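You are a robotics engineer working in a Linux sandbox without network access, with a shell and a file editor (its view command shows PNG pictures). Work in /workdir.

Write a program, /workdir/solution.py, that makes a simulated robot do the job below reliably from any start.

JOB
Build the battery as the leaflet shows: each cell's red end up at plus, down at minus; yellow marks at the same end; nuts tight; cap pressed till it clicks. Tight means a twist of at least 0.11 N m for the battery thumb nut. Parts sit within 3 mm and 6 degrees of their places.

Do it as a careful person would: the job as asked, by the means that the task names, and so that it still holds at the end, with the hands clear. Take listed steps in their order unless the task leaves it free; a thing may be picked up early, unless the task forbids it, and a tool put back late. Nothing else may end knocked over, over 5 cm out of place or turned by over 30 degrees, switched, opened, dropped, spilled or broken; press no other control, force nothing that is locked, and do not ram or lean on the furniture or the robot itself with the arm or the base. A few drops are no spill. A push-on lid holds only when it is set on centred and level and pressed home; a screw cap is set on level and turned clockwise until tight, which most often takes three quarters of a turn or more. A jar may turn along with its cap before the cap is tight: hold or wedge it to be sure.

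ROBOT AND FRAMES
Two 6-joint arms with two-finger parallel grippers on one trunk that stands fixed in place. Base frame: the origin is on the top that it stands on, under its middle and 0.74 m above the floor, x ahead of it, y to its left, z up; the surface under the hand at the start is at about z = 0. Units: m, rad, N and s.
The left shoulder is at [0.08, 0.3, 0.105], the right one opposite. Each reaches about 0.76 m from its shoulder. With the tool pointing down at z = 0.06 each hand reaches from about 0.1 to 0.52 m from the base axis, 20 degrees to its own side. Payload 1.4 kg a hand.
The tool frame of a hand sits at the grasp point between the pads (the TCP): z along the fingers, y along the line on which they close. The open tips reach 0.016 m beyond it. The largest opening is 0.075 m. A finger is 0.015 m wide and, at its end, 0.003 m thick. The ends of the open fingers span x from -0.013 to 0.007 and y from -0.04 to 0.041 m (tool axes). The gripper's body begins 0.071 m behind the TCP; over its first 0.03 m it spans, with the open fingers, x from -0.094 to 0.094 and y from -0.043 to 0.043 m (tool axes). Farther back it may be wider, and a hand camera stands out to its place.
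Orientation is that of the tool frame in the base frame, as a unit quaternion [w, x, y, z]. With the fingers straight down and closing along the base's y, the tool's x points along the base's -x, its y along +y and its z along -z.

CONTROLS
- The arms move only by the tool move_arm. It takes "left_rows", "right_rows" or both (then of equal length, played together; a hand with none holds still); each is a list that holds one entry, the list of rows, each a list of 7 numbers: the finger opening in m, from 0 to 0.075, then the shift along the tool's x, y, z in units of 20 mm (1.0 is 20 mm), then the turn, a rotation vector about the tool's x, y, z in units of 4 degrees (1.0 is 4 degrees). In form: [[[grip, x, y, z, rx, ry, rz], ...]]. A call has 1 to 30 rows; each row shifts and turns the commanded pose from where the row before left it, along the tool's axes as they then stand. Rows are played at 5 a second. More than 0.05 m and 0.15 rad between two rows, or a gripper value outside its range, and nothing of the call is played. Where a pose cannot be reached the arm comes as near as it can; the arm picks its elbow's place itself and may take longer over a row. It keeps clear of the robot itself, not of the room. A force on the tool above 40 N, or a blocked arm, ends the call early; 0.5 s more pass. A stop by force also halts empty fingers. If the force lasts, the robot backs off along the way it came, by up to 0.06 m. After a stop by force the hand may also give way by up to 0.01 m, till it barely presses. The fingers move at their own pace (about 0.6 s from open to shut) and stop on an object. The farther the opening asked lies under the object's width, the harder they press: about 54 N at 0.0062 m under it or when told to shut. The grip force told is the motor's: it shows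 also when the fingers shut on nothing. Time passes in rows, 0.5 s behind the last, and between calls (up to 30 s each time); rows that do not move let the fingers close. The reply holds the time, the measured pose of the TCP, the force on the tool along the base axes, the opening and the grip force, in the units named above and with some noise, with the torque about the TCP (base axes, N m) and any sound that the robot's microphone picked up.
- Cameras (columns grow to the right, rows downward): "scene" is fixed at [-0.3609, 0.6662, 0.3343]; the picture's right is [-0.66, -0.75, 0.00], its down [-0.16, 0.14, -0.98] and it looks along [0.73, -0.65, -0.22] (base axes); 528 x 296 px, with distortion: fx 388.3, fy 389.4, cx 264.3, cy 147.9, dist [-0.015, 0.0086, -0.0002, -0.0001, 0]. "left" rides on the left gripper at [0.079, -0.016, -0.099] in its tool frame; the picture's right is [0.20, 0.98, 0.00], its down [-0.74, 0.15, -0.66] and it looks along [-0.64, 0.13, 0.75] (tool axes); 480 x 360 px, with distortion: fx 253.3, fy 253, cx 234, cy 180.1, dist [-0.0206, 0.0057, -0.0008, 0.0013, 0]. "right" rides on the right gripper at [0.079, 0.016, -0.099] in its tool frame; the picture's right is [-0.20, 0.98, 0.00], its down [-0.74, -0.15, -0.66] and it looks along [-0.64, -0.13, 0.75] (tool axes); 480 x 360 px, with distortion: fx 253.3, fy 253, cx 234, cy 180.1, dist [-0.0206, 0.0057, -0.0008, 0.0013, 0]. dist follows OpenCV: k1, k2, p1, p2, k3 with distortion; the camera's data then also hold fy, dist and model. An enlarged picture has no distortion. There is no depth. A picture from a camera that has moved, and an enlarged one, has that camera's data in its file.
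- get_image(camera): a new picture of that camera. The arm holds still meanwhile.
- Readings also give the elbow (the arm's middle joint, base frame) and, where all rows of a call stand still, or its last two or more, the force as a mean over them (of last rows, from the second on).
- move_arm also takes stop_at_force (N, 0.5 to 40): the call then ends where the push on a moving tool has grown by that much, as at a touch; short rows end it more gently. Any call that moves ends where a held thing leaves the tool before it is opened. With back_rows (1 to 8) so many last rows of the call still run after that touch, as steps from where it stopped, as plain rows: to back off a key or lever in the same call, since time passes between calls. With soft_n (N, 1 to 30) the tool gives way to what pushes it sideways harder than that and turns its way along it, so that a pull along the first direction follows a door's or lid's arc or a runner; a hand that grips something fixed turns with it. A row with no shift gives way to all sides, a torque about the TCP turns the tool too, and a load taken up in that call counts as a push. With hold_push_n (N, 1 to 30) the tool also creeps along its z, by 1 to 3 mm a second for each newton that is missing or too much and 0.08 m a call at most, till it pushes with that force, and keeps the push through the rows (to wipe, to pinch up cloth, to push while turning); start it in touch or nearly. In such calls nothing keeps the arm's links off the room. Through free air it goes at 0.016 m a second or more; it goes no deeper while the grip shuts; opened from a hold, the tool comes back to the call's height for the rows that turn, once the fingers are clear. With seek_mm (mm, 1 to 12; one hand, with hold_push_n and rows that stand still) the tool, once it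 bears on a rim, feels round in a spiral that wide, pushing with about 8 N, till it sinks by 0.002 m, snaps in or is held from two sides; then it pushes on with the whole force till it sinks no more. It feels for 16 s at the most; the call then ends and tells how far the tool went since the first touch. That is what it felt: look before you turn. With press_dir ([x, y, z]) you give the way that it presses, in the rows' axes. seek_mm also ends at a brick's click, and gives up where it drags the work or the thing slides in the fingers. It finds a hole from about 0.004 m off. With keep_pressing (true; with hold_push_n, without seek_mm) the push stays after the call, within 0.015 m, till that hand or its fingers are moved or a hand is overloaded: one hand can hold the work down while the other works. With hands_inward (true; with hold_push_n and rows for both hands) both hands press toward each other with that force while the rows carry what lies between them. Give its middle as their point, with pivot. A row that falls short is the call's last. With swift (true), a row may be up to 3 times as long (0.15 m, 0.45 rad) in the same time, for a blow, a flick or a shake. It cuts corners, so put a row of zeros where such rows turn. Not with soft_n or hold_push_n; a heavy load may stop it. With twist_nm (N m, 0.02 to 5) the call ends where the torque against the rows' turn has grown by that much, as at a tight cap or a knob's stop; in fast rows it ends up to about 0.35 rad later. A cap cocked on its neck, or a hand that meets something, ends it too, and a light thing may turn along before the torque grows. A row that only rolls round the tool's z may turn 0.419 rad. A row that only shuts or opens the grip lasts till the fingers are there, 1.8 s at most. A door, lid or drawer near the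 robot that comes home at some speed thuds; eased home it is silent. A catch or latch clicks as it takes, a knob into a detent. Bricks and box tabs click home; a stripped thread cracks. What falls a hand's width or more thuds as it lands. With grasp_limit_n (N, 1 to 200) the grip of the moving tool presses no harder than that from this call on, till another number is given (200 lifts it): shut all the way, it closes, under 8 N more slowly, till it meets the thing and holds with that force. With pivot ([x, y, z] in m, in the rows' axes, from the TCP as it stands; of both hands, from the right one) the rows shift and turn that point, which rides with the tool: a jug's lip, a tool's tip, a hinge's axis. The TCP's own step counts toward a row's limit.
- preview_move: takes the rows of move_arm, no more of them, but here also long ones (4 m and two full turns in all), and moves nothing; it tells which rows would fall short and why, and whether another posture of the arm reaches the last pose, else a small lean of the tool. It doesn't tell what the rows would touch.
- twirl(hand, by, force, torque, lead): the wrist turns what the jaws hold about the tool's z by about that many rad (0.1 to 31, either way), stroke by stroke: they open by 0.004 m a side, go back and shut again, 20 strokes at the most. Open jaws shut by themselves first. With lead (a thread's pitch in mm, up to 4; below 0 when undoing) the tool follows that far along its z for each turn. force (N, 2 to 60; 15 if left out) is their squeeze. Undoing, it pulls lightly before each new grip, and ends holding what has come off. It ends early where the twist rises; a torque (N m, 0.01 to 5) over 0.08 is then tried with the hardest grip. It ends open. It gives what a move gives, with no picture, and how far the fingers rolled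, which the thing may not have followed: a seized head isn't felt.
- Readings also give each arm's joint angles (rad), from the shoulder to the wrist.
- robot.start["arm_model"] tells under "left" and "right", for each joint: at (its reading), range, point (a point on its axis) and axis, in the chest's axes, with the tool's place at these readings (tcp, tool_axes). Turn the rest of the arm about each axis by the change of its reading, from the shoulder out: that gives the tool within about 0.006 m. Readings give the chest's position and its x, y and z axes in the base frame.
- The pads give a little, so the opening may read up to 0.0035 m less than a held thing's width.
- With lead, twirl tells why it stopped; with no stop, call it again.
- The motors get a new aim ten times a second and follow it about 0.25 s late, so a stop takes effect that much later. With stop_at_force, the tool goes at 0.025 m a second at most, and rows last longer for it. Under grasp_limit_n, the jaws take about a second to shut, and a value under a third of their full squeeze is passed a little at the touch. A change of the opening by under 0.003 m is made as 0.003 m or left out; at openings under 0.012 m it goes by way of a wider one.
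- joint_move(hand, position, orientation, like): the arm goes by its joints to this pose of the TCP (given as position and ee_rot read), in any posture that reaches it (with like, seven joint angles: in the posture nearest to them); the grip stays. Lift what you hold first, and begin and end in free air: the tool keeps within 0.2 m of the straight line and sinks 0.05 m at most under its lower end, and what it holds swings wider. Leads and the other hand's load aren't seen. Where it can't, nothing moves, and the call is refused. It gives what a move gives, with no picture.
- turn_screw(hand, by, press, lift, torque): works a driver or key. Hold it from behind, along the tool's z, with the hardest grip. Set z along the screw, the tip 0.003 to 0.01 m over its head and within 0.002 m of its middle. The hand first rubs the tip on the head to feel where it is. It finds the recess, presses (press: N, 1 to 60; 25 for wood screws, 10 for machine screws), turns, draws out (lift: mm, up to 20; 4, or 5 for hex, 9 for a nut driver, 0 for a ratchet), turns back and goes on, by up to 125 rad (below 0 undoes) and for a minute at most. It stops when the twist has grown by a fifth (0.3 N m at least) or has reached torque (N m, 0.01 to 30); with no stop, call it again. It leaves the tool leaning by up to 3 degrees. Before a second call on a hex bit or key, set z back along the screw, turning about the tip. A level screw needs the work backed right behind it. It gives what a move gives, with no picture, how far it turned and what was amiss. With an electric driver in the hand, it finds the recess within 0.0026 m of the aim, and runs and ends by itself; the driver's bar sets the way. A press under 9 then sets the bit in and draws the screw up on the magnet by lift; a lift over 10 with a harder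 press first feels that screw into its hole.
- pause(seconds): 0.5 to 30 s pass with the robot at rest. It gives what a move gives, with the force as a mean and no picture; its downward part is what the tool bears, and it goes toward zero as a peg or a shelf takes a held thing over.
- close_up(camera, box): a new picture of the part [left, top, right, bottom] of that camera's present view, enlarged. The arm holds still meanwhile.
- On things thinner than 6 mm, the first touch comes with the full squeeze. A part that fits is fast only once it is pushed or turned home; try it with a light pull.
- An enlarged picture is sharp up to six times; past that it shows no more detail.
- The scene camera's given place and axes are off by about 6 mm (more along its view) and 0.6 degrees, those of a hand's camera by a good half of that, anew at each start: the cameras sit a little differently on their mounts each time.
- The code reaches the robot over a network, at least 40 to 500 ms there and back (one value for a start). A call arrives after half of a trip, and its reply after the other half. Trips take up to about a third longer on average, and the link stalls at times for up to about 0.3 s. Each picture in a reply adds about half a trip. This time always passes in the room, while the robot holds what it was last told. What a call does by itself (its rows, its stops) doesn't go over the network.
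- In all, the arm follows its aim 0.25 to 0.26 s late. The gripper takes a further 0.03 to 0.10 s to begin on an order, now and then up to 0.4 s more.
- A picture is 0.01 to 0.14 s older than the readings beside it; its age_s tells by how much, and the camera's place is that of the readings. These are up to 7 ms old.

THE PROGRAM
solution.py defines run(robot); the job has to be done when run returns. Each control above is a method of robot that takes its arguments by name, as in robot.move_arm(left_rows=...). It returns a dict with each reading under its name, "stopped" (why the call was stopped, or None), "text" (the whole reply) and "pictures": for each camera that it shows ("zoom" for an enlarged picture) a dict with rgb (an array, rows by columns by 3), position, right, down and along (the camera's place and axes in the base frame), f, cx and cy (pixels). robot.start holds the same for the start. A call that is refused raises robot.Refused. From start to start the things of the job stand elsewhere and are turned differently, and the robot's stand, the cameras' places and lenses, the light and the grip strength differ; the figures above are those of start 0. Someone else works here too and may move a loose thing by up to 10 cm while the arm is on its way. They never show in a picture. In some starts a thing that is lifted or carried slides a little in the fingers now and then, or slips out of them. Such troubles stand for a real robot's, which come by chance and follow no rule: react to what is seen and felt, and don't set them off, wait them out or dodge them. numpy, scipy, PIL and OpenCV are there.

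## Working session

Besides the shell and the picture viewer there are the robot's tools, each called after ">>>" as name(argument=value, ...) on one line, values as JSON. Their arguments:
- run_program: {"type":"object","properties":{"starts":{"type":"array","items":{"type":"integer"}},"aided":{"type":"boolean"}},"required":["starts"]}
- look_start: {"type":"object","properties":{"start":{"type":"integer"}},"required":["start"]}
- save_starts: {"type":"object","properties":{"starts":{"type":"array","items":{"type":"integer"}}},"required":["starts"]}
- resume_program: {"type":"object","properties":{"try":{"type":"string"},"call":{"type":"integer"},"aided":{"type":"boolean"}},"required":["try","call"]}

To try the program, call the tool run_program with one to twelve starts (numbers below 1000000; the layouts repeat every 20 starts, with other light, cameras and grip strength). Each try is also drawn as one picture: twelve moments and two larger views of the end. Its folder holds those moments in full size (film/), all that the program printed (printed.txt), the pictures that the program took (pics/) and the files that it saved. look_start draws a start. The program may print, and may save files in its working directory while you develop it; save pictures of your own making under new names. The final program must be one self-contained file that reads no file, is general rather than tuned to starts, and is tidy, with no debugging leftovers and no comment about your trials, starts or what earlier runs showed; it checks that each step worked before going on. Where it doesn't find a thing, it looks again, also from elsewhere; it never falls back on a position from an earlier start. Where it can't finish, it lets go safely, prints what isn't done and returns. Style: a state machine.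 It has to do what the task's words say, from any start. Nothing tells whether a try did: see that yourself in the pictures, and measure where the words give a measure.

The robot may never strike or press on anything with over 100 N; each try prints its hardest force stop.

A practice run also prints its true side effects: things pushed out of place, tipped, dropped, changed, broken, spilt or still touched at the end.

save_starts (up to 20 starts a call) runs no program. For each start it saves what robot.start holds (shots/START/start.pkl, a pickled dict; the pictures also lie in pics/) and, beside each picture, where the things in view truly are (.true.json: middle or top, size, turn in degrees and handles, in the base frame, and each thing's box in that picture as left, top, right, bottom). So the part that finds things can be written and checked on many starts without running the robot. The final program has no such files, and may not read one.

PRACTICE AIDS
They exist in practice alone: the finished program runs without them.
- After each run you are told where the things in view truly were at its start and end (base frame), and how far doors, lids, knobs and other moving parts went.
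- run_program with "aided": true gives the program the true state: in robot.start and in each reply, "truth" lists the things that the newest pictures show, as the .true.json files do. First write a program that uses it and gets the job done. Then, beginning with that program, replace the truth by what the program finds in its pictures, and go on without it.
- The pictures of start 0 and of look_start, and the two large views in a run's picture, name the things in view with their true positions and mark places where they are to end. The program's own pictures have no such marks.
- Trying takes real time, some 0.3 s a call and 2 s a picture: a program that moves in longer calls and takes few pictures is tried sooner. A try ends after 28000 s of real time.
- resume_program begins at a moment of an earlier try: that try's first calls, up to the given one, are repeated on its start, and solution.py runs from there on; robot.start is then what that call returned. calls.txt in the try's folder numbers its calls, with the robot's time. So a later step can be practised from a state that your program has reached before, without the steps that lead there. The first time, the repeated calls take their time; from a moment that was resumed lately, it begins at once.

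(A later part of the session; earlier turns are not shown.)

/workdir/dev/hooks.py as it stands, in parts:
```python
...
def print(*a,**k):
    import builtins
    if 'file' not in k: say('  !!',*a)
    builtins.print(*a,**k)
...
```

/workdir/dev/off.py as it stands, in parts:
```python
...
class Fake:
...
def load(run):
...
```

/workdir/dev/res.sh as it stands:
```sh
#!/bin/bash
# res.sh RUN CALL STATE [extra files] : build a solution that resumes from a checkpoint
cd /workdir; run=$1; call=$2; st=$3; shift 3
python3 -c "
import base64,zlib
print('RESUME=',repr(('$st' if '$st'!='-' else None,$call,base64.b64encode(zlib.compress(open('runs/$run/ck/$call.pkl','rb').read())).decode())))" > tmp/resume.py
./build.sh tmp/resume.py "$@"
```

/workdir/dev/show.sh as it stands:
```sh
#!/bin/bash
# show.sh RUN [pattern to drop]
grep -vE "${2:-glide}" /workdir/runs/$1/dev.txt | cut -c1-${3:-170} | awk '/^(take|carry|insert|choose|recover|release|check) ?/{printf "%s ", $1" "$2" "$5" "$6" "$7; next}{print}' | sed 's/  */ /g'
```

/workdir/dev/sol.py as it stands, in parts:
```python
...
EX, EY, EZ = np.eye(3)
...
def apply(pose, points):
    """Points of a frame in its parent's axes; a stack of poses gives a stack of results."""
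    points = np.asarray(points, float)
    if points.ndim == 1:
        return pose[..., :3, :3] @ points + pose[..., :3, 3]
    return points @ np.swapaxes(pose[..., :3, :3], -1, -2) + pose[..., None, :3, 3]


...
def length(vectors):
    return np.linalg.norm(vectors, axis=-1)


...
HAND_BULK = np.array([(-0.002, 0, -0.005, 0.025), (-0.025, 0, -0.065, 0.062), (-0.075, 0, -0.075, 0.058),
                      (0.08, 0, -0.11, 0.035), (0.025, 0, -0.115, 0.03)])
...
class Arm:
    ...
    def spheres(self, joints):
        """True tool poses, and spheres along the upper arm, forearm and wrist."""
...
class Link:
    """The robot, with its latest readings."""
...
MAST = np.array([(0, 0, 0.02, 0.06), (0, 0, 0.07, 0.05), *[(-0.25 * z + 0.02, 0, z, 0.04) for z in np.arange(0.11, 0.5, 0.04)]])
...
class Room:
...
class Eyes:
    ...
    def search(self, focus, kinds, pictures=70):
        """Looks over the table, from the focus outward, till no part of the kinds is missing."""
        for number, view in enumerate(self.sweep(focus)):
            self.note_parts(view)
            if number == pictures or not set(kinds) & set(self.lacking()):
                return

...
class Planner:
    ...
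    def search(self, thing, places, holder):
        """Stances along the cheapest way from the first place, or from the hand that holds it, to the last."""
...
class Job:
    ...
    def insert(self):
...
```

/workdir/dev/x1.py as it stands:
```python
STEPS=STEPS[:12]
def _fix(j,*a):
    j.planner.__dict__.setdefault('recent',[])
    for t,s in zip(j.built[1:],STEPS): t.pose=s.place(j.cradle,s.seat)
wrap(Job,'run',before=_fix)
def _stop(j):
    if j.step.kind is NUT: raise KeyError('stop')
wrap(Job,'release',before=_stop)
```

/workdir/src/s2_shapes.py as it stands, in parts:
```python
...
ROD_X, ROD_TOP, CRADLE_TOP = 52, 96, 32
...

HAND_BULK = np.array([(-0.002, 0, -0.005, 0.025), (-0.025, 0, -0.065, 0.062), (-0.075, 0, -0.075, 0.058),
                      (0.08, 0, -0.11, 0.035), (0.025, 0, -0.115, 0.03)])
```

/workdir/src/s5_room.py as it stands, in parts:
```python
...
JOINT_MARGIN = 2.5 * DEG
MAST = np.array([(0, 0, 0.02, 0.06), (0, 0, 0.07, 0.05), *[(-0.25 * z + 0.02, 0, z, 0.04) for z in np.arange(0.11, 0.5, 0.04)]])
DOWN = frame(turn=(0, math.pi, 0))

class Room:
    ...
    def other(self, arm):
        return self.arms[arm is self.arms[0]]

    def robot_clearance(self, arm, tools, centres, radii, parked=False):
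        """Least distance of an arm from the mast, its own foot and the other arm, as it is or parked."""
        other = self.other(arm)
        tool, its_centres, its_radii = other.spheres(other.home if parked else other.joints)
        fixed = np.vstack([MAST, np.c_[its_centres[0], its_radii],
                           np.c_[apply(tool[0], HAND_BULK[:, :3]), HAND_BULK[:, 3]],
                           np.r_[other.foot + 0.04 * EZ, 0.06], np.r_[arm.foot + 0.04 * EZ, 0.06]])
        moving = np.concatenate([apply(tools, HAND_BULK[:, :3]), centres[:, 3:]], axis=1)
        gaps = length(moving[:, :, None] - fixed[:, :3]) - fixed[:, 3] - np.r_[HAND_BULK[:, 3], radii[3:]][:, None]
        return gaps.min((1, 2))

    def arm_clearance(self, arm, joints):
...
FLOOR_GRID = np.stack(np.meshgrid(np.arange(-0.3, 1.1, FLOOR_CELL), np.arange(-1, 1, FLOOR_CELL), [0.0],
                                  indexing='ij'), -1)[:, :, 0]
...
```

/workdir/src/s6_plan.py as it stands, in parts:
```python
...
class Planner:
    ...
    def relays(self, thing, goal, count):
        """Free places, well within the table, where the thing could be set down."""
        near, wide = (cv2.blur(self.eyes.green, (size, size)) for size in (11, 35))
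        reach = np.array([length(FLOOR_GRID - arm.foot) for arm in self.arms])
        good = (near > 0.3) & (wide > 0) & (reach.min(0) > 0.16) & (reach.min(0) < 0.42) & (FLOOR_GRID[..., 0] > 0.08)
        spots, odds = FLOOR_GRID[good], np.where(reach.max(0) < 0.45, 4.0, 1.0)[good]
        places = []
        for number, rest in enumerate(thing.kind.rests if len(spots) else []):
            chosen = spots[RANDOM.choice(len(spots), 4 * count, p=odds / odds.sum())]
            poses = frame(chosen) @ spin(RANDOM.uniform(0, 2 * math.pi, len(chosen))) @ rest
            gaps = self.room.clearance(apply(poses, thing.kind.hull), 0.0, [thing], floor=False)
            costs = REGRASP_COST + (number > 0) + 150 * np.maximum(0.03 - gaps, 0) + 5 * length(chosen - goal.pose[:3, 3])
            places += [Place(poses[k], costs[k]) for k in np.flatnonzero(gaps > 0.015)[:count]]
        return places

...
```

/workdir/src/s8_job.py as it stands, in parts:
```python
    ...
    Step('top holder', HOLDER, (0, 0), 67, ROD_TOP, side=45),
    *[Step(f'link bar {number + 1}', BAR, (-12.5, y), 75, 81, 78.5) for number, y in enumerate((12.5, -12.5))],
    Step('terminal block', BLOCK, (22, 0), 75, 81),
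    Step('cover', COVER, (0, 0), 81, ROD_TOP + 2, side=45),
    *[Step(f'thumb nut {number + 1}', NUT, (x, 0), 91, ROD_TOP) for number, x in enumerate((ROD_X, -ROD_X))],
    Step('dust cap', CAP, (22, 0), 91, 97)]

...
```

```bash
cd /workdir && cat src/s3_vision.py; cat tmp/k1.py tmp/g1.py dev/e7.py
```

```text
# ---------------------------------------------------------------------------------------------
# Pictures: colours, what hides what, and fitting shapes to edges

def camera_pose(picture):
    return frame_of_axes(picture['right'], picture['down'], picture['along'], picture['position'])


def colour_features(rgb):
    """Two measures of hue that shade leaves alone, and the brightness."""
    logs = np.log(np.asarray(rgb, np.float32) + 8)
    return np.stack([logs[..., 0] - logs[..., 1], logs[..., 1] - logs[..., 2], logs.mean(-1)], -1)


PALETTE = colour_features(list(COLOURS.values()))
TABLE, BEIGE = COLOUR_INDEX['table'], COLOUR_INDEX['beige']


def likeness(features, colour):
    """How well colour features suit colours of the palette, from 0 to 1."""
    model = PALETTE[colour]
    strength, hue = length(model[..., :2]), unit(model[..., :2] + 1e-4)
    off = features - model
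    along = (off[..., :2] * hue).sum(-1) / (0.08 + 0.33 * strength)
    across = (off[..., 0] * hue[..., 1] - off[..., 1] * hue[..., 0]) / (0.07 + 0.09 * strength)
    bright = off[..., 2] / (0.5 + 0.3 * strength)
    return np.exp(-(along ** 2 + across ** 2 + bright ** 2) / 2)


def cast(eye, points, bodies):
    """Follows rays from the eye through points.

    Bodies are (pose, solids) pairs.  Gives for each ray the share of the way to its point at
    which it first hits, the colour there, and the number of the body and of its solid.
    """
    rays = points - eye
    first = np.full(len(rays), np.inf)
    colour, owner = np.full(len(rays), TABLE), np.full((len(rays), 2), -1)
    for number, (pose, solids) in enumerate(bodies):
        origin, local = apply(inverse(pose), eye), rays @ pose[:3, :3]
        centres = np.array([solid.centre for solid in solids]) - origin
        misses = (centres ** 2).sum(1) - (unit(local) @ centres.T) ** 2
        for index, solid in enumerate(solids):
            near = np.flatnonzero(misses[:, index] < solid.reach ** 2)
            if len(near):
                slopes = local[near] @ solid.normals.T + 1e-12
                shares = (solid.offsets - solid.normals @ origin) / slopes
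                enter = np.where(slopes < 0, shares, -np.inf).max(1)
                leave = np.where(slopes > 0, shares, np.inf).min(1)
                hit = (0 < enter) & (enter < leave) & (enter < first[near])
                near = near[hit]
                first[near], colour[near], owner[near] = enter[hit], solid.colour, (number, index)
    return first, colour, owner


class View:
    """A hand camera's picture, with the state of its arm."""

    def __init__(self, arm, picture):
        self.arm, self.joints, self.slack = arm, arm.joints, arm.slack
        self.read_pose = camera_pose(picture) @ inverse(arm.mount)
        self.hand = hand_hulls(arm.gap)
        self.focal, self.centre = picture['f'], np.array([picture['cx'], picture['cy']])
        self.size = np.array(picture['rgb'].shape[1::-1])
        self.rgb = cv2.GaussianBlur(picture['rgb'].astype(np.float32), (0, 0), 0.7)
        self.features = colour_features(self.rgb)
        self.features -= self.colour_cast()
        self.maps = {}
        self.settle()
        self.free = self.mask([(self.tool, self.hand)])

    def colour_cast(self):
        """The camera's error of colour and brightness, judged by the table's green."""
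        sample, tint = self.features[::4, ::4].reshape(-1, 3), self.arm.tint
        for _ in range(3):
            table = sample[likeness(sample - tint, TABLE) > 0.3]
            if len(table) < 0.15 * len(sample):
                return self.arm.tint
            tint = np.median(table, axis=0) - PALETTE[TABLE]
        self.arm.tint = (self.arm.tint + tint) / 2
        return tint

    def settle(self):
        """Takes the camera's pose from the arm's calibration as it now stands."""
        self.tool = self.arm.error(self.joints, self.slack) @ self.read_pose
        self.pose = self.tool @ self.arm.camera
        self.eye = self.pose[:3, 3]

    def project(self, points):
        """Pixels and depths of points."""
        local = (points - self.eye) @ self.pose[:3, :3]
        depth = np.maximum(local[..., 2], 1e-3)
        return self.focal * local[..., :2] / depth[..., None] + self.centre, depth

    def ray(self, pixel):
        return self.pose[:3, :3] @ np.r_[(pixel - self.centre) / self.focal, 1]

    def within(self, pixels, margin=0):
        return np.all((pixels >= margin) & (pixels <= self.size - 1 - margin), axis=-1)

    def mask(self, bodies):
        """Picture that is 0 where the bodies show and 1 elsewhere."""
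        columns, rows = np.meshgrid(*(np.arange(1.5, size, 4) for size in self.size))
        local = np.c_[(np.c_[columns.ravel(), rows.ravel()] - self.centre) / self.focal, np.ones(rows.size)]
        clear = cast(self.eye, apply(self.pose, local), bodies)[2][:, 0] < 0
        clear = cv2.erode(clear.reshape(rows.shape).astype(np.uint8), None)
        return cv2.resize(clear, tuple(self.size), interpolation=cv2.INTER_NEAREST)

    def look_up(self, image, points):
        """An image's values where points show, and which of the points are in free view."""
        pixels = self.project(points)[0]
        column, row = np.moveaxis(np.clip(pixels + 0.5, 0, self.size - 1).astype(int), -1, 0)
        return image[row, column], self.within(pixels) & (self.free[row, column] > 0)

    def colour_map(self, colour, grown=0):
        """Where a colour shows rather than the table or a tray, with its patches grown by some pixels."""
        if (colour, grown) not in self.maps:
            if grown:
                image = cv2.dilate(self.colour_map(colour), None, iterations=grown)
            else:
                image = likeness(self.features, colour)
                if colour not in (TABLE, BEIGE, COLOUR_INDEX['mirror'], COLOUR_INDEX['rod']):
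                    image *= np.minimum(image / (self.colour_map(TABLE) + self.colour_map(BEIGE) + 1e-3), 1)
            self.maps[colour, grown] = image
        return self.maps[colour, grown]

    def shows_table(self):
        return self.colour_map(TABLE) > 0.3

    def shows_tray(self):
        return self.colour_map(BEIGE) > 0.4

    def shows_print(self):
        """Where fine dark detail lies on a pale ground."""
        bright = np.ascontiguousarray(self.features[..., 2])
        detail = cv2.morphologyEx(bright, cv2.MORPH_BLACKHAT, np.ones((5, 5))) > 0.12
        pale = (length(self.features[..., :2]) < 0.2) & (bright > 4.75)
        detail, pale = (cv2.blur(image.astype(np.float32), (31, 31)) for image in (detail, pale))
        return (detail > 0.04) & (pale > 0.45)

    def blobs(self, colour):
        """Middles and areas of the patches of a colour, in pixels."""
        patches = ((self.colour_map(colour) > 0.25) & (self.free > 0)).astype(np.uint8)
        _, _, stats, middles = cv2.connectedComponentsWithStats(patches)
        return [(middle, area) for middle, area in zip(middles[1:], stats[1:, 4]) if area >= 8]

    def bodies(self, things):
        return [(thing.pose, thing.kind.solids) for thing in things] + [(self.tool, self.hand)]

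    def colour_score(self, kind, poses, leeway=0.3 * MM):
        """How well the colours in the picture suit a thing at each of several poses."""
        grown = min(int(leeway * self.focal / self.project(poses[0, :3, 3])[1] + 0.5), 10)
        total, weights = np.zeros(len(poses)), np.zeros(len(poses))
        for colour, points, normals, weight in kind.patches:
            places = apply(poses, points)
            facing = np.maximum((normals @ np.swapaxes(poses[:, :3, :3], 1, 2) * unit(self.eye - places)).sum(2), 0)
            values, seen = self.look_up(self.colour_map(colour, grown), places)
            weight = weight * (facing.mean(1) + 1e-9) ** -0.7
            total += weight * (facing * np.where(seen, np.minimum(2.5 * values, 1), 0.35)).mean(1)
            weights += weight * facing.mean(1)
        return total / weights

    def edges(self, things, others):
        """Where the things' edges should show: points, ways across them, colours inside and outside."""
        rows = []
        for number, thing in enumerate(things):
            eye = apply(inverse(thing.pose), self.eye)
            for index, solid in enumerate(thing.kind.solids):
                if solid.edges:
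                    points, across = solid.contour(eye)
                    rows.append(np.c_[apply(thing.pose, points), across @ thing.pose[:3, :3].T,
                                      np.tile((number, index, 0.35 * MM + 0.6 * solid.fillet), (len(points), 1))])
        rows = np.vstack(rows)
        rows = rows[self.within(self.project(rows[:, :3])[0], 4)]
        points, across, owner, offset = rows[:, :3], rows[:, 3:6], rows[:, 6:8], rows[:, 8:]
        share, colour, hit = cast(self.eye, np.r_[points - offset * across, points + offset * across],
                                  self.bodies(things + others))
        count = len(points)
        inner, outer = colour[:count], colour[count:]
        overhung = (hit[count:, 0] != owner[:, 0]) & (share[count:] < 0.98)
        keep = np.all(hit[:count] == owner, axis=1) & (inner != outer) & ~overhung
        return points[keep], across[keep], inner[keep], outer[keep]

    def find_edges(self, pixels, normals, inner, outer, windows):
        """Distance along each normal to the edge that suits best, and how good that edge is."""
        reach = int(windows.max()) + 4
        stations = np.arange(-reach, reach + 1)
        grid = (pixels[:, None] + normals[:, None] * stations[:, None]).astype(np.float32)
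        rgb, features = (cv2.remap(image, grid, None, cv2.INTER_LINEAR, borderMode=cv2.BORDER_REPLICATE)
                         for image in (self.rgb, self.features))
        slope = length(rgb[:, 2:] - rgb[:, :-2])
        before, here, after = slope[:, 1:-3], slope[:, 2:-2], slope[:, 3:-1]
        inside, outside = features[:, 1:-5], features[:, 5:-1]
        contrast = np.minimum(length((inside - outside) * (1, 1, 0.7)) / 0.35, 1)
        own, other = (likeness(inside, colour[:, None]) ** 0.3 for colour in (inner, outer))
        beyond_own, beyond_other = (likeness(outside, colour[:, None]) ** 0.3 for colour in (inner, outer))
        quality = contrast * np.clip(0.5 + own - other + beyond_other - beyond_own, 0.05, 1) * np.minimum(0.2 + own, 1)
        quality *= (here >= before) & (here > after) & (here > 4)
        offsets = stations[3:-3] + (before - after) / (2 * np.minimum(before - 2 * here + after, -1e-3))
        best = np.argmax(quality * np.exp(-(stations[3:-3] / windows[:, None]) ** 2), axis=1)
        picked = np.arange(len(best)), best
        return np.clip(offsets[picked], -reach, reach), quality[picked]


class Fit:
    """Moves a rigid group of things till its edges lie on those in the pictures.

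    The group may shift along and turn about the axes of the pivot, by about the given spreads.
    """

    def __init__(self, things, views, others, pivot, spreads, windows=(4, 2.5, 1.5, 1, 0.6)):
        self.things, self.pivot = things, pivot
        self.moved = [Thing(thing.kind, thing.pose) for thing in things]
        self.step = np.zeros(7)
        self.support = self.count = 0
        self.covariance = np.diag(spreads ** 2)
        prior = np.diag(np.r_[spreads, 0.1 * MM] ** -2.0)
        for window in windows:
            rows = np.vstack([self.measure(view, others, window * MM) for view in views])
            self.count = len(rows)
            if self.count < 8:
                self.support = 0
                return
            jacobian, (gaps, quality, noise, width) = rows[:, :7], rows[:, 7:].T
            delta = np.zeros(7)
            for scale in (0.6 * width, 0.3 * width, 0.2 * width):
                residual = gaps - jacobian @ delta
                weights = quality / (1 + (residual / np.maximum(scale, noise)) ** 2) / noise ** 2
                information = (jacobian.T * weights) @ jacobian * min(1, 60 / self.count)
                pull = (jacobian.T * weights) @ gaps * min(1, 60 / self.count)
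                delta = np.linalg.solve(information + prior, pull - prior @ self.step)
            self.step += delta
            self.support = np.mean((np.abs(gaps - jacobian @ delta) < 3 * noise) & (quality > 0.25))
            for moved, thing in zip(self.moved, things):
                moved.pose = self.motion @ thing.pose
            self.covariance = np.linalg.inv(information + prior)[:6, :6]

    @property
    def motion(self):
        return nudged(self.pivot, self.step) @ inverse(self.pivot)

    @property
    def pose(self):
        return self.moved[0].pose

    def measure(self, view, others, window):
        """One row for each edge point: its Jacobian, gap, quality, noise and window, all in metres."""
        points, across, inner, outer = view.edges(self.moved, others)
        if not len(points):
            return np.zeros((0, 11))
        pixels, depth = view.project(points)
        sight = unit(points - view.eye)
        along = view.project(points + 1e-4 * np.cross(sight, across))[0] - pixels
        normals = unit(np.c_[along[:, 1], -along[:, 0]])
        gain = ((view.project(points + 1e-4 * across)[0] - pixels) * normals).sum(1) / 1e-4
        normals *= np.sign(gain)[:, None]
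        out = unit(across - sight * (across * sight).sum(1)[:, None])
        pixel = np.abs((across * out).sum(1) / gain)
        windows = np.clip(window / pixel, 2, 40)
        offsets, quality = view.find_edges(pixels, normals, inner, outer, windows)
        out = out @ self.pivot[:3, :3]
        lever = apply(inverse(self.pivot), points) - self.step[:3]
        return np.c_[out, np.cross(lever, out), np.ones(len(out)), offsets * pixel - self.step[6], quality,
                     np.hypot(0.4 * pixel, 0.12 * MM), windows * pixel]

    def accept(self):
        for thing, moved in zip(self.things, self.moved):
            thing.pose = moved.pose


def guesses(view, kind, floor_at):
    """Likely poses of things of a kind, from the patches of their telling colours."""
    for colour, anchor, area in kind.anchors:
        for middle, pixels in view.blobs(colour):
            ray = view.ray(middle)
            if ray[2] > -0.25:
                continue
            for rest in kind.rests:
                round_about = kind.symmetry == 0 and abs(rest[2, 2]) > 0.9
                poses = spin(np.arange(0, 360, 360 if round_about else 10) * DEG) @ rest
                anchors = apply(poses, anchor)
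                place = view.eye + ray * (anchors[0, 2] - view.eye[2]) / ray[2]
                place = view.eye + ray * (anchors[0, 2] + floor_at(place) - view.eye[2]) / ray[2]
                if not 0.15 < pixels * (view.project(place)[1] / view.focal) ** 2 / area < 3.5:
                    continue
                poses[:, :3, 3] += place - anchors
                shift = math.sqrt(area) / 6 + 1 * MM
                scores = view.colour_score(kind, poses, min(shift, 2 * MM))
                if scores.max() > 0.35:
                    yield climb(view, kind, poses[np.argsort(-scores)[:4]], shift)


def climb(view, kind, poses, shift):
    """Improves resting poses by trying others round them; gives the best score and its pose."""
    steps = np.random.default_rng(1).normal(size=(40, 3)) * (np.arange(40) > 0)[:, None]
    for scale in (1, 0.6, 0.3):
        moves = frame(steps * (shift, shift, 0) * scale, steps * (0, 0, 5 * DEG) * scale)
        pivots = frame(apply(poses, kind.middle))[:, None]
        poses = (pivots @ moves @ inverse(pivots) @ poses[:, None]).reshape(-1, 4, 4)
        scores = view.colour_score(kind, poses, scale ** 2 * 1.5 * MM)
        poses = poses[np.argsort(-scores)[:2]]
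    return scores.max(), poses[0]


def detect(view, kind, others, floor_at, doubt):
    """Things of a kind in a picture, the surest first."""
    found = []
    for score, pose in sorted(guesses(view, kind, floor_at), key=lambda guess: -guess[0]):
        if score < 0.5:
            break
        thing = Thing(kind, pose)
        spreads = spread((6, 6, 0.5), (0.7, 0.7, 8)) + doubt * np.array([0, 0, 0.15, 0.7, 0.7, 0])
        fit = Fit([thing], [view], others, frame(thing.middle), spreads)
        fit.accept()
        colours = view.colour_score(kind, thing.pose[None])[0]
        if fit.support > 0.55 and colours > 0.55 and fit.count > 25:
            found.append((fit.support * colours, thing))
    things = []
    for merit, thing in sorted(found, key=lambda pair: -pair[0]):
        thing.merit = merit
        if not any(thing.overlaps(other) for other in things):
            things.append(thing)
    return things


import sys; sys.path.insert(0,'/workdir/dev')
from off import *
import re,collections
out,qo=pickle.load(open('/workdir/runs/015_start0/out.pkl','rb'))
link=Link(Fake(pickle.load(open('/workdir/shots/0/start.pkl','rb')))); room=Room(link.arms); a=link.arms[0]
print(collections.Counter(re.sub(r'[\d.]+','',o[2].split(';')[0])[:90] for o in out).most_common(6))
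bad=np.array(['row 4:' in o[2] or 'rows' in o[2] and '4' in o[2].split('(')[0] for o in out]); Q=np.array([o[1] for o in out])
tools,c,r=a.spheres(Q); g=room.robot_clearance(a,tools,c,r,parked=True)
print(bad.sum(),[(round(t,3),int((bad&(g>t)).sum()),int((~bad&(g<=t)).sum())) for t in (0,.005,.01,.02,.03,.04,.05)])
for k in np.flatnonzero(bad&(g>0.005)): print(tools[k,:3,3].round(2),'x',tools[k,:3,0].round(1),'z',tools[k,:3,2].round(1),round(g[k],3),out[k][2][35:115].replace('the arm would ',''))
print('ok but close'); 
for k in np.argsort(np.where(bad,9,g))[:12]: print(tools[k,:3,3].round(2),'x',tools[k,:3,0].round(1),round(g[k],3))
import sys; sys.path.insert(0,'/workdir/dev')
from off import *
import json
def layout(n):
    T={}
    for f in glob.glob(f'/workdir/shots/{n}/**/*.true.json',recursive=True):
        d=json.load(open(f))
        for t in (d if isinstance(d,list) else d.get('things',d.get('truth'))): T[t['name'],tuple(np.round(t['centre'],3))]=t
    link=Link(Fake(pickle.load(open(f'/workdir/shots/{n}/start.pkl','rb')))); room=Room(link.arms); eyes=Eyes(link,room); room.doubt=.005
    for t in T.values():
        if t['name'] not in TN: continue
        k=TN[t['name']]; R=spin(t['yaw']*DEG)
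        if t.get('tilt',0)>60: R=R@frame(turn=(0,math.pi/2,0))
        room.things.append(Thing(k,frame(t['centre'])@R@frame(-k.middle)))
    if not room.of_kind(CRADLE): room.things.append(Thing(CRADLE,frame((.3,.12,0))))
    stand=frame((.53,-.03,0),(0,0,45*DEG)) if n in(16,18) else frame((.55,.1,0))
    room.screens=[Thing(LEAFLET, stand @ frame(-LEAFLET_DEPTH / 2 * EX, -LEAFLET_SLOPE * EY))]
    eyes.green=np.ones(FLOOR_GRID.shape[:2],np.float32)
    return link,room,eyes
if __name__=='__main__':
  print({k.name:len(g.poses) for k,g in GRIPS.items()})
  for n in map(int,sys.argv[1:]):
    link,room,eyes=layout(n); P=Planner(room,eyes); C=room.of_kind(CRADLE)[0].pose; s=f'{n}: '
    def go(t,pose,offs):
        global s
        t0=time.time()
        try: w=P.plan(t,Place(C@pose,0,offs,8*DEG,(2*MM,))); s+=' '.join('%s%.0f'%(x.arm.side[0],180-lean(x.tool)/DEG) for x in w)
        except Setback: s+='NONE'
        s+=' (%.1f)|'%(time.time()-t0); t.pose=C@pose
    cells=room.of_kind(CELL)
    for t,p in zip(cells,POCKETS):
        go(t,frame(np.r_[p,17 if is_plus(p) else 87]*MM,(0 if is_plus(p) else math.pi,0,0)),[.02*EZ,.025*EZ+C[:3,1]*np.sign(p[1])*.02]); t.pose=shifted(t.pose,-.014*EZ)
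    for k,p in ((HOLDER,(0,0,66)),(BAR,(-12.5,12.5,78)),(BAR,(-12.5,-12.5,78)),(BLOCK,(22,0,72)),(COVER,(0,0,80)),(NUT,(52,0,90)),(NUT,(-52,0,90)),(CAP,(22,0,90))):
        ts=[t for t in room.of_kind(k) if t.pose[2,3]<.03]
        if ts: s+=k.name.split()[-1]+' '; go(ts[0],frame(np.array(p)*MM),[((102-p[2]) if k in(HOLDER,COVER,NUT) else 12)*MM*EZ])
    print(s,flush=True)
def run(robot):
    link=Link(robot); out=[]
    for a in link.arms: a.follow([a.joints,a.home])
    a=link.arms[0]; a.follow([a.joints,np.r_[0.9,0.0,1.5,1.5,math.pi/2,0]]); rng=np.random.default_rng(0)
    while len(out)<420:
        T=frame((rng.uniform(-0.02,.22),rng.uniform(-.2,.5),rng.uniform(.02,.1)))@frame(turn=np.r_[rng.normal(size=2)*.35*(rng.random()<.5),0])@spin(rng.uniform(0,6.3))@DOWN
        (q,),(room,)=a.nominal_joints(T[None])
        if room<.05: continue
        qs=np.linspace(a.joints,q,5); P=a.chain(qs)[0]; P[0]=a.read_pose
        rows=[r for p0,p1 in zip(P,P[1:]) for r in a.rows(p0,p1,9,9)]
        try: r=robot.preview_move(left_rows=[rows])
        except robot.Refused as e: say('refused',e); break
        out.append((T,q,r['text']))
    pickle.dump((out,link.arms[1].joints),open('out.pkl','wb'))
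    for o in out[:6]: say(o[2][:400])
```

```bash
cd /workdir && cat dev/off.py | head -30; cat > tmp/k2.py <<'E'
import sys; sys.path.insert(0,'/workdir/dev')
from off import *
import re,collections
out,qo=pickle.load(open('/workdir/runs/015_start0/out.pkl','rb'))
c=collections.Counter(re.sub(r'[\d.]+','#',o[2])[:260] for o in out)
for k,v in c.most_common(7): print(v,k)
link=Link(Fake(pickle.load(open('/workdir/shots/0/start.pkl','rb')))); a=link.arms[0]
print(a.points.round(3), a.upright_points.round(3), a.limits.round(2), qo, a.home)
E
python3 tmp/k2.py
```

```text
"""offline helpers"""
import sys,pickle,glob,time
sys.path.insert(0,'/workdir/dev')
from sol import *
import sol
np.set_printoptions(precision=4,suppress=True,linewidth=170)
class Fake:
    Refused=KeyError
    def __init__(s,start): s.start=start
def replay(path):
    """link and the views of a run"""
    log=pickle.load(open(path+'/log.pkl','rb')); link=Link(Fake(log[0][2])); views=[]
    for n,k,r in log[1:]:
        if 'left_position' in r:
            link.reading=r
            for a in link.arms: a.note_reading()
        if n=='close_up' and k['camera']!='scene' and 'pictures' in r:
            v=View(link.arms[k['camera']=='right'],r['pictures']['zoom']); v.raw=r['pictures']['zoom']['rgb']; v.truth=r.get('truth'); views.append(v)
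    return link,views,log
def draw(view,things,others=(),sc=2,im=None,col=(255,0,255)):
    if im is None: im=cv2.resize(np.ascontiguousarray(view.raw[...,::-1]),None,fx=sc,fy=sc,interpolation=cv2.INTER_CUBIC)
    if things:
        p=view.edges(list(things),list(others))[0]
        for u in view.project(p)[0]: cv2.circle(im,tuple(np.round((u+.5)*sc-.5).astype(int)),1 if sc>1.5 else 0,col,-1)
    return im
def tile(ims,cols,out='/workdir/tmp/a.png'):
    ims=list(ims)
    while len(ims)%cols: ims.append(np.zeros_like(ims[0]))
    cv2.imwrite(out,np.vstack([np.hstack(ims[r:r+cols]) for r in range(0,len(ims),cols)]))
KINDS={k.name:k for k in vars(sol).values() if isinstance(k,Kind)}
230 every row is in reach
75 left hand would fall short: row # (row #: the arm would meet the robot's body; short by # m and # rad; no clear posture reaches the last pose from here)
37 left hand would fall short: row #, # (row #: the arm would meet the robot's body; short by # m and # rad; no clear posture reaches the last pose from here)
16 left hand would fall short: row # (row #: the arm would meet the robot's body; short by # m and # rad; no clear posture reaches the last pose from here; it does with the tool turned by [-#, #, #] rad about the base axes)
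13 left hand would fall short: row # (row #: the arm would meet the robot's body; short by # m and # rad; no clear posture reaches the last pose from here; it does with the tool turned by [#, #, #] rad about the base axes)
9 left hand would fall short: row # (row #: the arm would meet the robot's body; short by # m and # rad; no clear posture reaches the last pose from here; it does with the tool turned by [-#, -#, #] rad about the base axes)
6 left hand would fall short: row # (row #: the arm would meet the robot's body; short by # m and # rad; no clear posture reaches the last pose from here; it does with the tool turned by [-#, #, -#] rad about the base axes)
[[0.06  0.3   0.064]
 [0.08  0.3   0.105]
 [0.195 0.299 0.343]
 [0.447 0.297 0.349]
 [0.485 0.297 0.274]
 [0.445 0.297 0.24 ]] [[ 0.06   0.3    0.064]
 [ 0.08   0.3    0.105]
 [ 0.08   0.3    0.369]
 [ 0.02   0.3    0.614]
 [-0.019  0.3    0.688]
 [ 0.02   0.3    0.724]] [[-2.58  3.02]
 [-1.54  2.06]
 [ 0.03  3.05]
 [-1.54  1.54]
 [ 0.03  3.11]
 [-2.06  2.06]] [ 0.007 -0.501  1.799  1.497  1.573  0.003] [ 0.007  -0.5     1.8     1.5     1.5708  0.    ]
```

```bash
cd /workdir && cat > tmp/k3.py <<'E'
import sys; sys.path.insert(0,'/workdir/dev')
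from off import *
import re
from scipy.optimize import minimize
out,qo=pickle.load(open('/workdir/runs/015_start0/out.pkl','rb'))
link=Link(Fake(pickle.load(open('/workdir/shots/0/start.pkl','rb')))); room=Room(link.arms); a,b=link.arms
def rows(t):
    m=re.search(r'rows? ([\d, ]+)',t); return [int(x) for x in m.group(1).replace(',',' ').split()] if 'short' in t else []
bad=np.array([4 in rows(o[2]) for o in out]); Q=np.array([o[1] for o in out]); print(bad.sum())
tools,c,r=a.spheres(Q); tb,cb,rb=b.spheres(b.home)
def gaps(p):
    H=HAND_BULK.copy(); H[:,3]+=p[:5]
    mov=np.concatenate([apply(tools,H[:,:3]),c[:,3:]],1); mr=np.r_[H[:,3],r[3:]]
    G=lambda F,m=slice(None): (length(mov[:,m,None]-F[:,:3])-F[:,3]-mr[m,None]).min((1,2))
    M=MAST.copy(); M[:2,3]+=p[5]; M[2:,3]+=p[6]
    foot=lambda x: np.array([np.r_[x.foot+(p[7],0,p[8]+.04),.06+p[9]]])
    return np.array([G(M),G(foot(a)),G(foot(b)),G(np.c_[cb[0],rb+p[10]]),G(np.c_[apply(tb[0],H[:,:3]),H[:,3]+p[11]]),
      (length(mov[:,:5,None]-c[:,None,:3])-.05-p[12]-mr[:5,None]).min((1,2))])
def loss(p):
    g=gaps(p).min(0); return np.where(bad,3*np.logaddexp(0,g/.004),np.logaddexp(0,-g/.004)).sum()+((p/.03)**2).sum()
p=minimize(loss,np.zeros(13),method='Powell',options=dict(maxiter=8)).x; print(p.round(3)); G=gaps(p); g=G.min(0)
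print([(round(t,3),int((bad&(g>t)).sum()),int((~bad&(g<=t)).sum())) for t in (0,.005,.01,.02,.03)])
for k in np.flatnonzero(bad&(g>0.004)): print('bad',tools[k,:3,3].round(2),'x',tools[k,:3,0].round(1),'z',tools[k,:3,2].round(1),G[:,k].round(2))
for k in np.flatnonzero(~bad&(g<-0.015)): print('ok ',tools[k,:3,3].round(2),'x',tools[k,:3,0].round(1),'z',tools[k,:3,2].round(1),G[:,k].round(2))
E
python3 tmp/k3.py | cut -c1-150 | head -50
```

```text
190
[ 0.     0.026 -0.018 -0.001  0.    -0.019 -0.021 -0.022  0.005  0.02   0.003  0.004 -0.017]
[(0, 8, 32), (0.005, 6, 48), (0.01, 4, 67), (0.02, 0, 94), (0.03, 0, 118)]
bad [0.09 0.43 0.06] x [ 0.4 -0.9  0. ] z [-0. -0. -1.] [0.18 0.01 0.47 0.43 0.41 0.01]
bad [0.08 0.15 0.04] x [0.8 0.6 0. ] z [ 0.  0. -1.] [0.03 0.01 0.27 0.28 0.29 0.02]
bad [0.07 0.16 0.07] x [-1.  -0.1  0. ] z [-0.  0. -1.] [0.08 0.01 0.3  0.32 0.29 0.01]
bad [-0.01  0.1   0.07] x [ 0.9 -0.3  0.2] z [ 0.1 -0.2 -1. ] [0.01 0.05 0.26 0.29 0.31 0.07]
bad [0.2  0.3  0.05] x [-0.9  0.5  0. ] z [-0.  0. -1.] [0.24 0.03 0.46 0.47 0.44 0.02]
bad [0.01 0.11 0.09] x [1.  0.3 0.1] z [ 0.2 -0.3 -0.9] [0.02 0.04 0.27 0.29 0.32 0.06]
ok  [0.15 0.33 0.04] x [-0.8 -0.5 -0.3] z [-0.   0.6 -0.8] [ 0.18 -0.02  0.42  0.44  0.41 -0.03]
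ok  [ 0.06 -0.05  0.04] x [-1.   0.1  0. ] z [-0.  0. -1.] [-0.02  0.13  0.09  0.11  0.11  0.19]
ok  [0.11 0.04 0.05] x [ 1.   0.2 -0. ] z [-0.  0. -1.] [-0.02  0.11  0.17  0.19  0.19  0.13]
```

```bash
cd /workdir && python3 - <<'E'
import re
def sub(f,a,b,n=1):
    s=open(f).read(); assert s.count(a)>=1,(f,a); open(f,'w').write(s.replace(a,b) if n==0 else s.replace(a,b,n))
sub('src/s2_shapes.py','''HAND_BULK = np.array([(-0.002, 0, -0.005, 0.025), (-0.025, 0, -0.065, 0.062), (-0.075, 0, -0.075, 0.058),
''','''# The room that the robot keeps free round its hand when it nears itself, as spheres.
HAND_BULK = np.array([(-0.002, 0, -0.005, 0.025), (-0.025, 0, -0.065, 0.088), (-0.075, 0, -0.075, 0.04),
''')
sub('src/s5_room.py','''MAST = np.array([(0, 0, 0.02, 0.06), (0, 0, 0.07, 0.05), *[(-0.25 * z + 0.02, 0, z, 0.04) for z in np.arange(0.11, 0.5, 0.04)]])
''','''MAST = np.array([(0, 0, 0.02, 0.044), (0, 0, 0.07, 0.034),
                 *[(0.02 - z / 4, 0, z, 0.024) for z in np.arange(0.11, 0.5, 0.03)]])
''')
sub('src/s5_room.py','''                           np.r_[other.foot + 0.04 * EZ, 0.06], np.r_[arm.foot + 0.04 * EZ, 0.06]])
        moving = np.concatenate([apply(tools, HAND_BULK[:, :3]), centres[:, 3:]], axis=1)
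        gaps = length(moving[:, :, None] - fixed[:, :3]) - fixed[:, 3] - np.r_[HAND_BULK[:, 3], radii[3:]][:, None]
        return gaps.min((1, 2))
''','''                           *[np.r_[each.foot + (-0.02, 0, 0.045), 0.085] for each in self.arms]])
        hand = apply(tools, HAND_BULK[:, :3])
        moving = np.concatenate([hand, centres[:, 3:]], axis=1)
        gaps = length(moving[:, :, None] - fixed[:, :3]) - fixed[:, 3] - np.r_[HAND_BULK[:, 3], radii[3:]][:, None]
        own = length(hand[:, :, None] - centres[:, None, :3]) - HAND_BULK[:, 3:] - 0.035
        return np.minimum(gaps.min((1, 2)), own.min((1, 2)))
''')
sub('src/s8_job.py','(-12.5, y), 75, 81, 78.5)','(-12.5, y), 77, 81, 78.5)')
sub('src/s8_job.py','(22, 0), 75, 81)','(22, 0), 77, 81)')
sub('src/s8_job.py','81, ROD_TOP + 2, side=45','81, 99, side=45')
sub('src/s8_job.py','(22, 0), 91, 97)','(22, 0), 91, 99)')
sub('src/s6_plan.py','(reach.min(0) > 0.16) & (reach.min(0) < 0.42) & (FLOOR_GRID[..., 0] > 0.08)','(reach.min(0) > 0.17) & (reach.min(0) < 0.42) & (FLOOR_GRID[..., 0] > 0.1)')
E
cat > tmp/ed.py <<'E'
def sub(f,a,b,n=1):
    f='/workdir/src/'+[x for x in __import__('os').listdir('/workdir/src') if x.startswith(f)][0]
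    s=open(f).read(); assert s.count(a)>=1,(f,a); open(f,'w').write(s.replace(a,b) if n==0 else s.replace(a,b,n))
def cut(f,a,b,new):
    """replace from a up to (not including) b"""
    f='/workdir/src/'+[x for x in __import__('os').listdir('/workdir/src') if x.startswith(f)][0]
    s=open(f).read(); i=s.index(a); j=s.index(b,i+1) if b else len(s); open(f,'w').write(s[:i]+new+s[j:])
E
dev/res.sh 014_start5 627 - dev/x1.py
```

```text
(no output)
```

>>> resume_program(try="014_start5", call=627, aided=true)

```text
start 5: the program ran to its end; ended at 1039 s after 84 calls; force stops 0; side effects: pack nut is still touched; picture: runs/016_start5/film.png
truly, at the start (base frame, m): cell cradle middle [0.295, 0.123, 0.048], turned -22.0 degrees; round cell middle [0.238, 0.408, 0.039], turned 106.0 degrees; round cell middle [0.348, 0.384, 0.039], turned 123.0 degrees; round cell middle [0.242, 0.343, 0.039], turned 129.0 degrees; round cell middle [0.332, 0.345, 0.039], turned -90.0 degrees; round cell middle [0.248, 0.298, 0.039], turned -112.0 degrees; round cell middle [0.332, 0.288, 0.039], turned -90.0 degrees; link bar middle [0.142, -0.229, 0.005], turned 21.0 degrees; link bar middle [0.268, -0.198, 0.009], turned -90.0 degrees; top holder middle [0.272, -0.08, 0.011], turned -90.0 degrees; terminal block middle [0.322, -0.178, 0.015], turned -90.0 degrees; battery cover middle [0.362, -0.08, 0.009], turned -90.0 degrees; battery thumb nut middle [0.38, -0.178, 0.01], turned -90.0 degrees; battery thumb nut middle [0.419, -0.265, 0.008], turned 15.0 degrees; dust cap middle [0.382, -0.229, 0.011], turned 81.0 degrees; cell tray middle [0.294, 0.345, 0.01], turned -90.0 degrees
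truly, at the end (base frame, m): cell cradle middle [0.298, 0.122, 0.048], turned -30.0 degrees; round cell middle [0.326, 0.121, 0.039], turned 146.0 degrees; round cell middle [0.27, 0.124, 0.039], turned 164.0 degrees; round cell middle [0.283, 0.145, 0.039], turned 95.0 degrees; round cell middle [0.304, 0.133, 0.039], turned -86.0 degrees; top holder middle [0.298, 0.122, 0.074], turned -30.0 degrees; terminal block middle [0.317, 0.111, 0.088], turned 150.0 degrees; battery cover middle [0.298, 0.122, 0.086], turned -30.0 degrees; battery thumb nut middle [0.232, 0.064, 0.033], turned -72.0 degrees; battery thumb nut middle [0.42, -0.264, 0.008], turned 16.0 degrees; dust cap middle [0.382, -0.229, 0.011], turned 81.0 degrees; battery kit tray middle [0.304, -0.13, 0.005], turned -90.0 degrees; cell tray middle [0.294, 0.345, 0.01], turned -90.0 degrees; battery leaflet middle [0.558, 0.165, 0.133], turned -96.0 degrees
cover miss [-0.5  0.6  0.2] left 18.7 height 95.7
no way was found to bring the thumb nut to its place.
no way was found to bring the thumb nut to its place.
no way was found to bring the thumb nut to its place.
no way was found to bring the thumb nut to its place.
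no way was found to bring the thumb nut to its place.
no way was found to bring the thumb nut to its place.
```

```bash
cd /workdir && dev/show.sh 016_start5 | head -60
```

```text
take #627 plan cover r0(36,-8) r0(13,0) l0(13,0) l0(29,13)
 #631 refit cover 0.9019607843137255 s0.90 n204 [-0.2, 1.3, 0.2] [-0.0, -0.4, -0.0] 
 #639 refit cover 0.867816091954023 s0.87 n174 [2.5, 0.5, 0.6] [-0.1, 0.2, 0.1] 
carry #639 plan cover r0(13,0) l0(13,0) l0(29,13)
 #641 refit cover 0.7988505747126436 s0.80 n174 [0.1, -0.0, -0.1] [-0.1, 0.1, -0.1] 
take #650 plan cover l0(13,0) l0(29,13)
 #654 refit cover 0.8284313725490197 s0.83 n204 [1.2, 0.1, -0.8] [0.2, -0.2, -0.1] 
 #660 refit cover 0.8034682080924855 s0.80 n173 [0.2, -0.7, 0.4] [0.1, 0.0, -0.3] 
carry #660 plan cover l0(29,13)
insert #661 #662 refit cover 0.7456647398843931 s0.75 n173 [-0.0, 0.0, 0.1] [-0.3, -0.0, 0.0] wide
 #662 refit cradle 0.7232704402515723 s0.71 n318 [0.2, -0.3, -1.0] [-0.2, 0.3, -0.2] wide
 #668 refit cover 0.896551724137931 s0.90 n174 [-0.0, -0.0, 0.0] [0.2, 0.0, 0.0] 
 !! cover miss [-0.5 0.6 0.2] left 18.7 height 95.7
release #673 choose_part #677 thumb nut 1 take #677 plan thumb nut r0(38,-17) r0(23,6) l0(23,6) l0(34,10)
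 #681 refit thumb nut 0.9836065573770492 s0.98 n61 [-0.5, -0.3, -0.1] [0.3, 0.2, 0.0] 
 #688 refit thumb nut 0.76 s0.76 n50 [-0.4, 1.2, -0.2] [-0.1, 0.2, -0.0] 
carry #688 plan thumb nut r0(23,6) l0(23,6) l0(34,10)
 #690 refit thumb nut 0.62 s0.62 n50 [0.8, 0.2, -1.2] [-0.2, 0.4, -0.0] wide
take #700 plan thumb nut l0(23,6) l0(34,10)
 #704 refit thumb nut 0.8688524590163934 s0.87 n61 [-0.9, -0.5, -0.3] [0.1, 0.1, 0.0] 
 #711 refit thumb nut 0.6808510638297872 s0.66 n47 [-0.1, -0.6, 0.3] [0.2, 0.3, 0.0] wide
carry #711 !! no way was found to bring the thumb nut to its place.
recover #711 carry #711 !! no way was found to bring the thumb nut to its place.
recover #711 carry #711 !! no way was found to bring the thumb nut to its place.
recover #711 carry #711 !! no way was found to bring the thumb nut to its place.
recover #711 carry #711 !! no way was found to bring the thumb nut to its place.
recover #711 carry #711 !! no way was found to bring the thumb nut to its place.
end #711 r152
```

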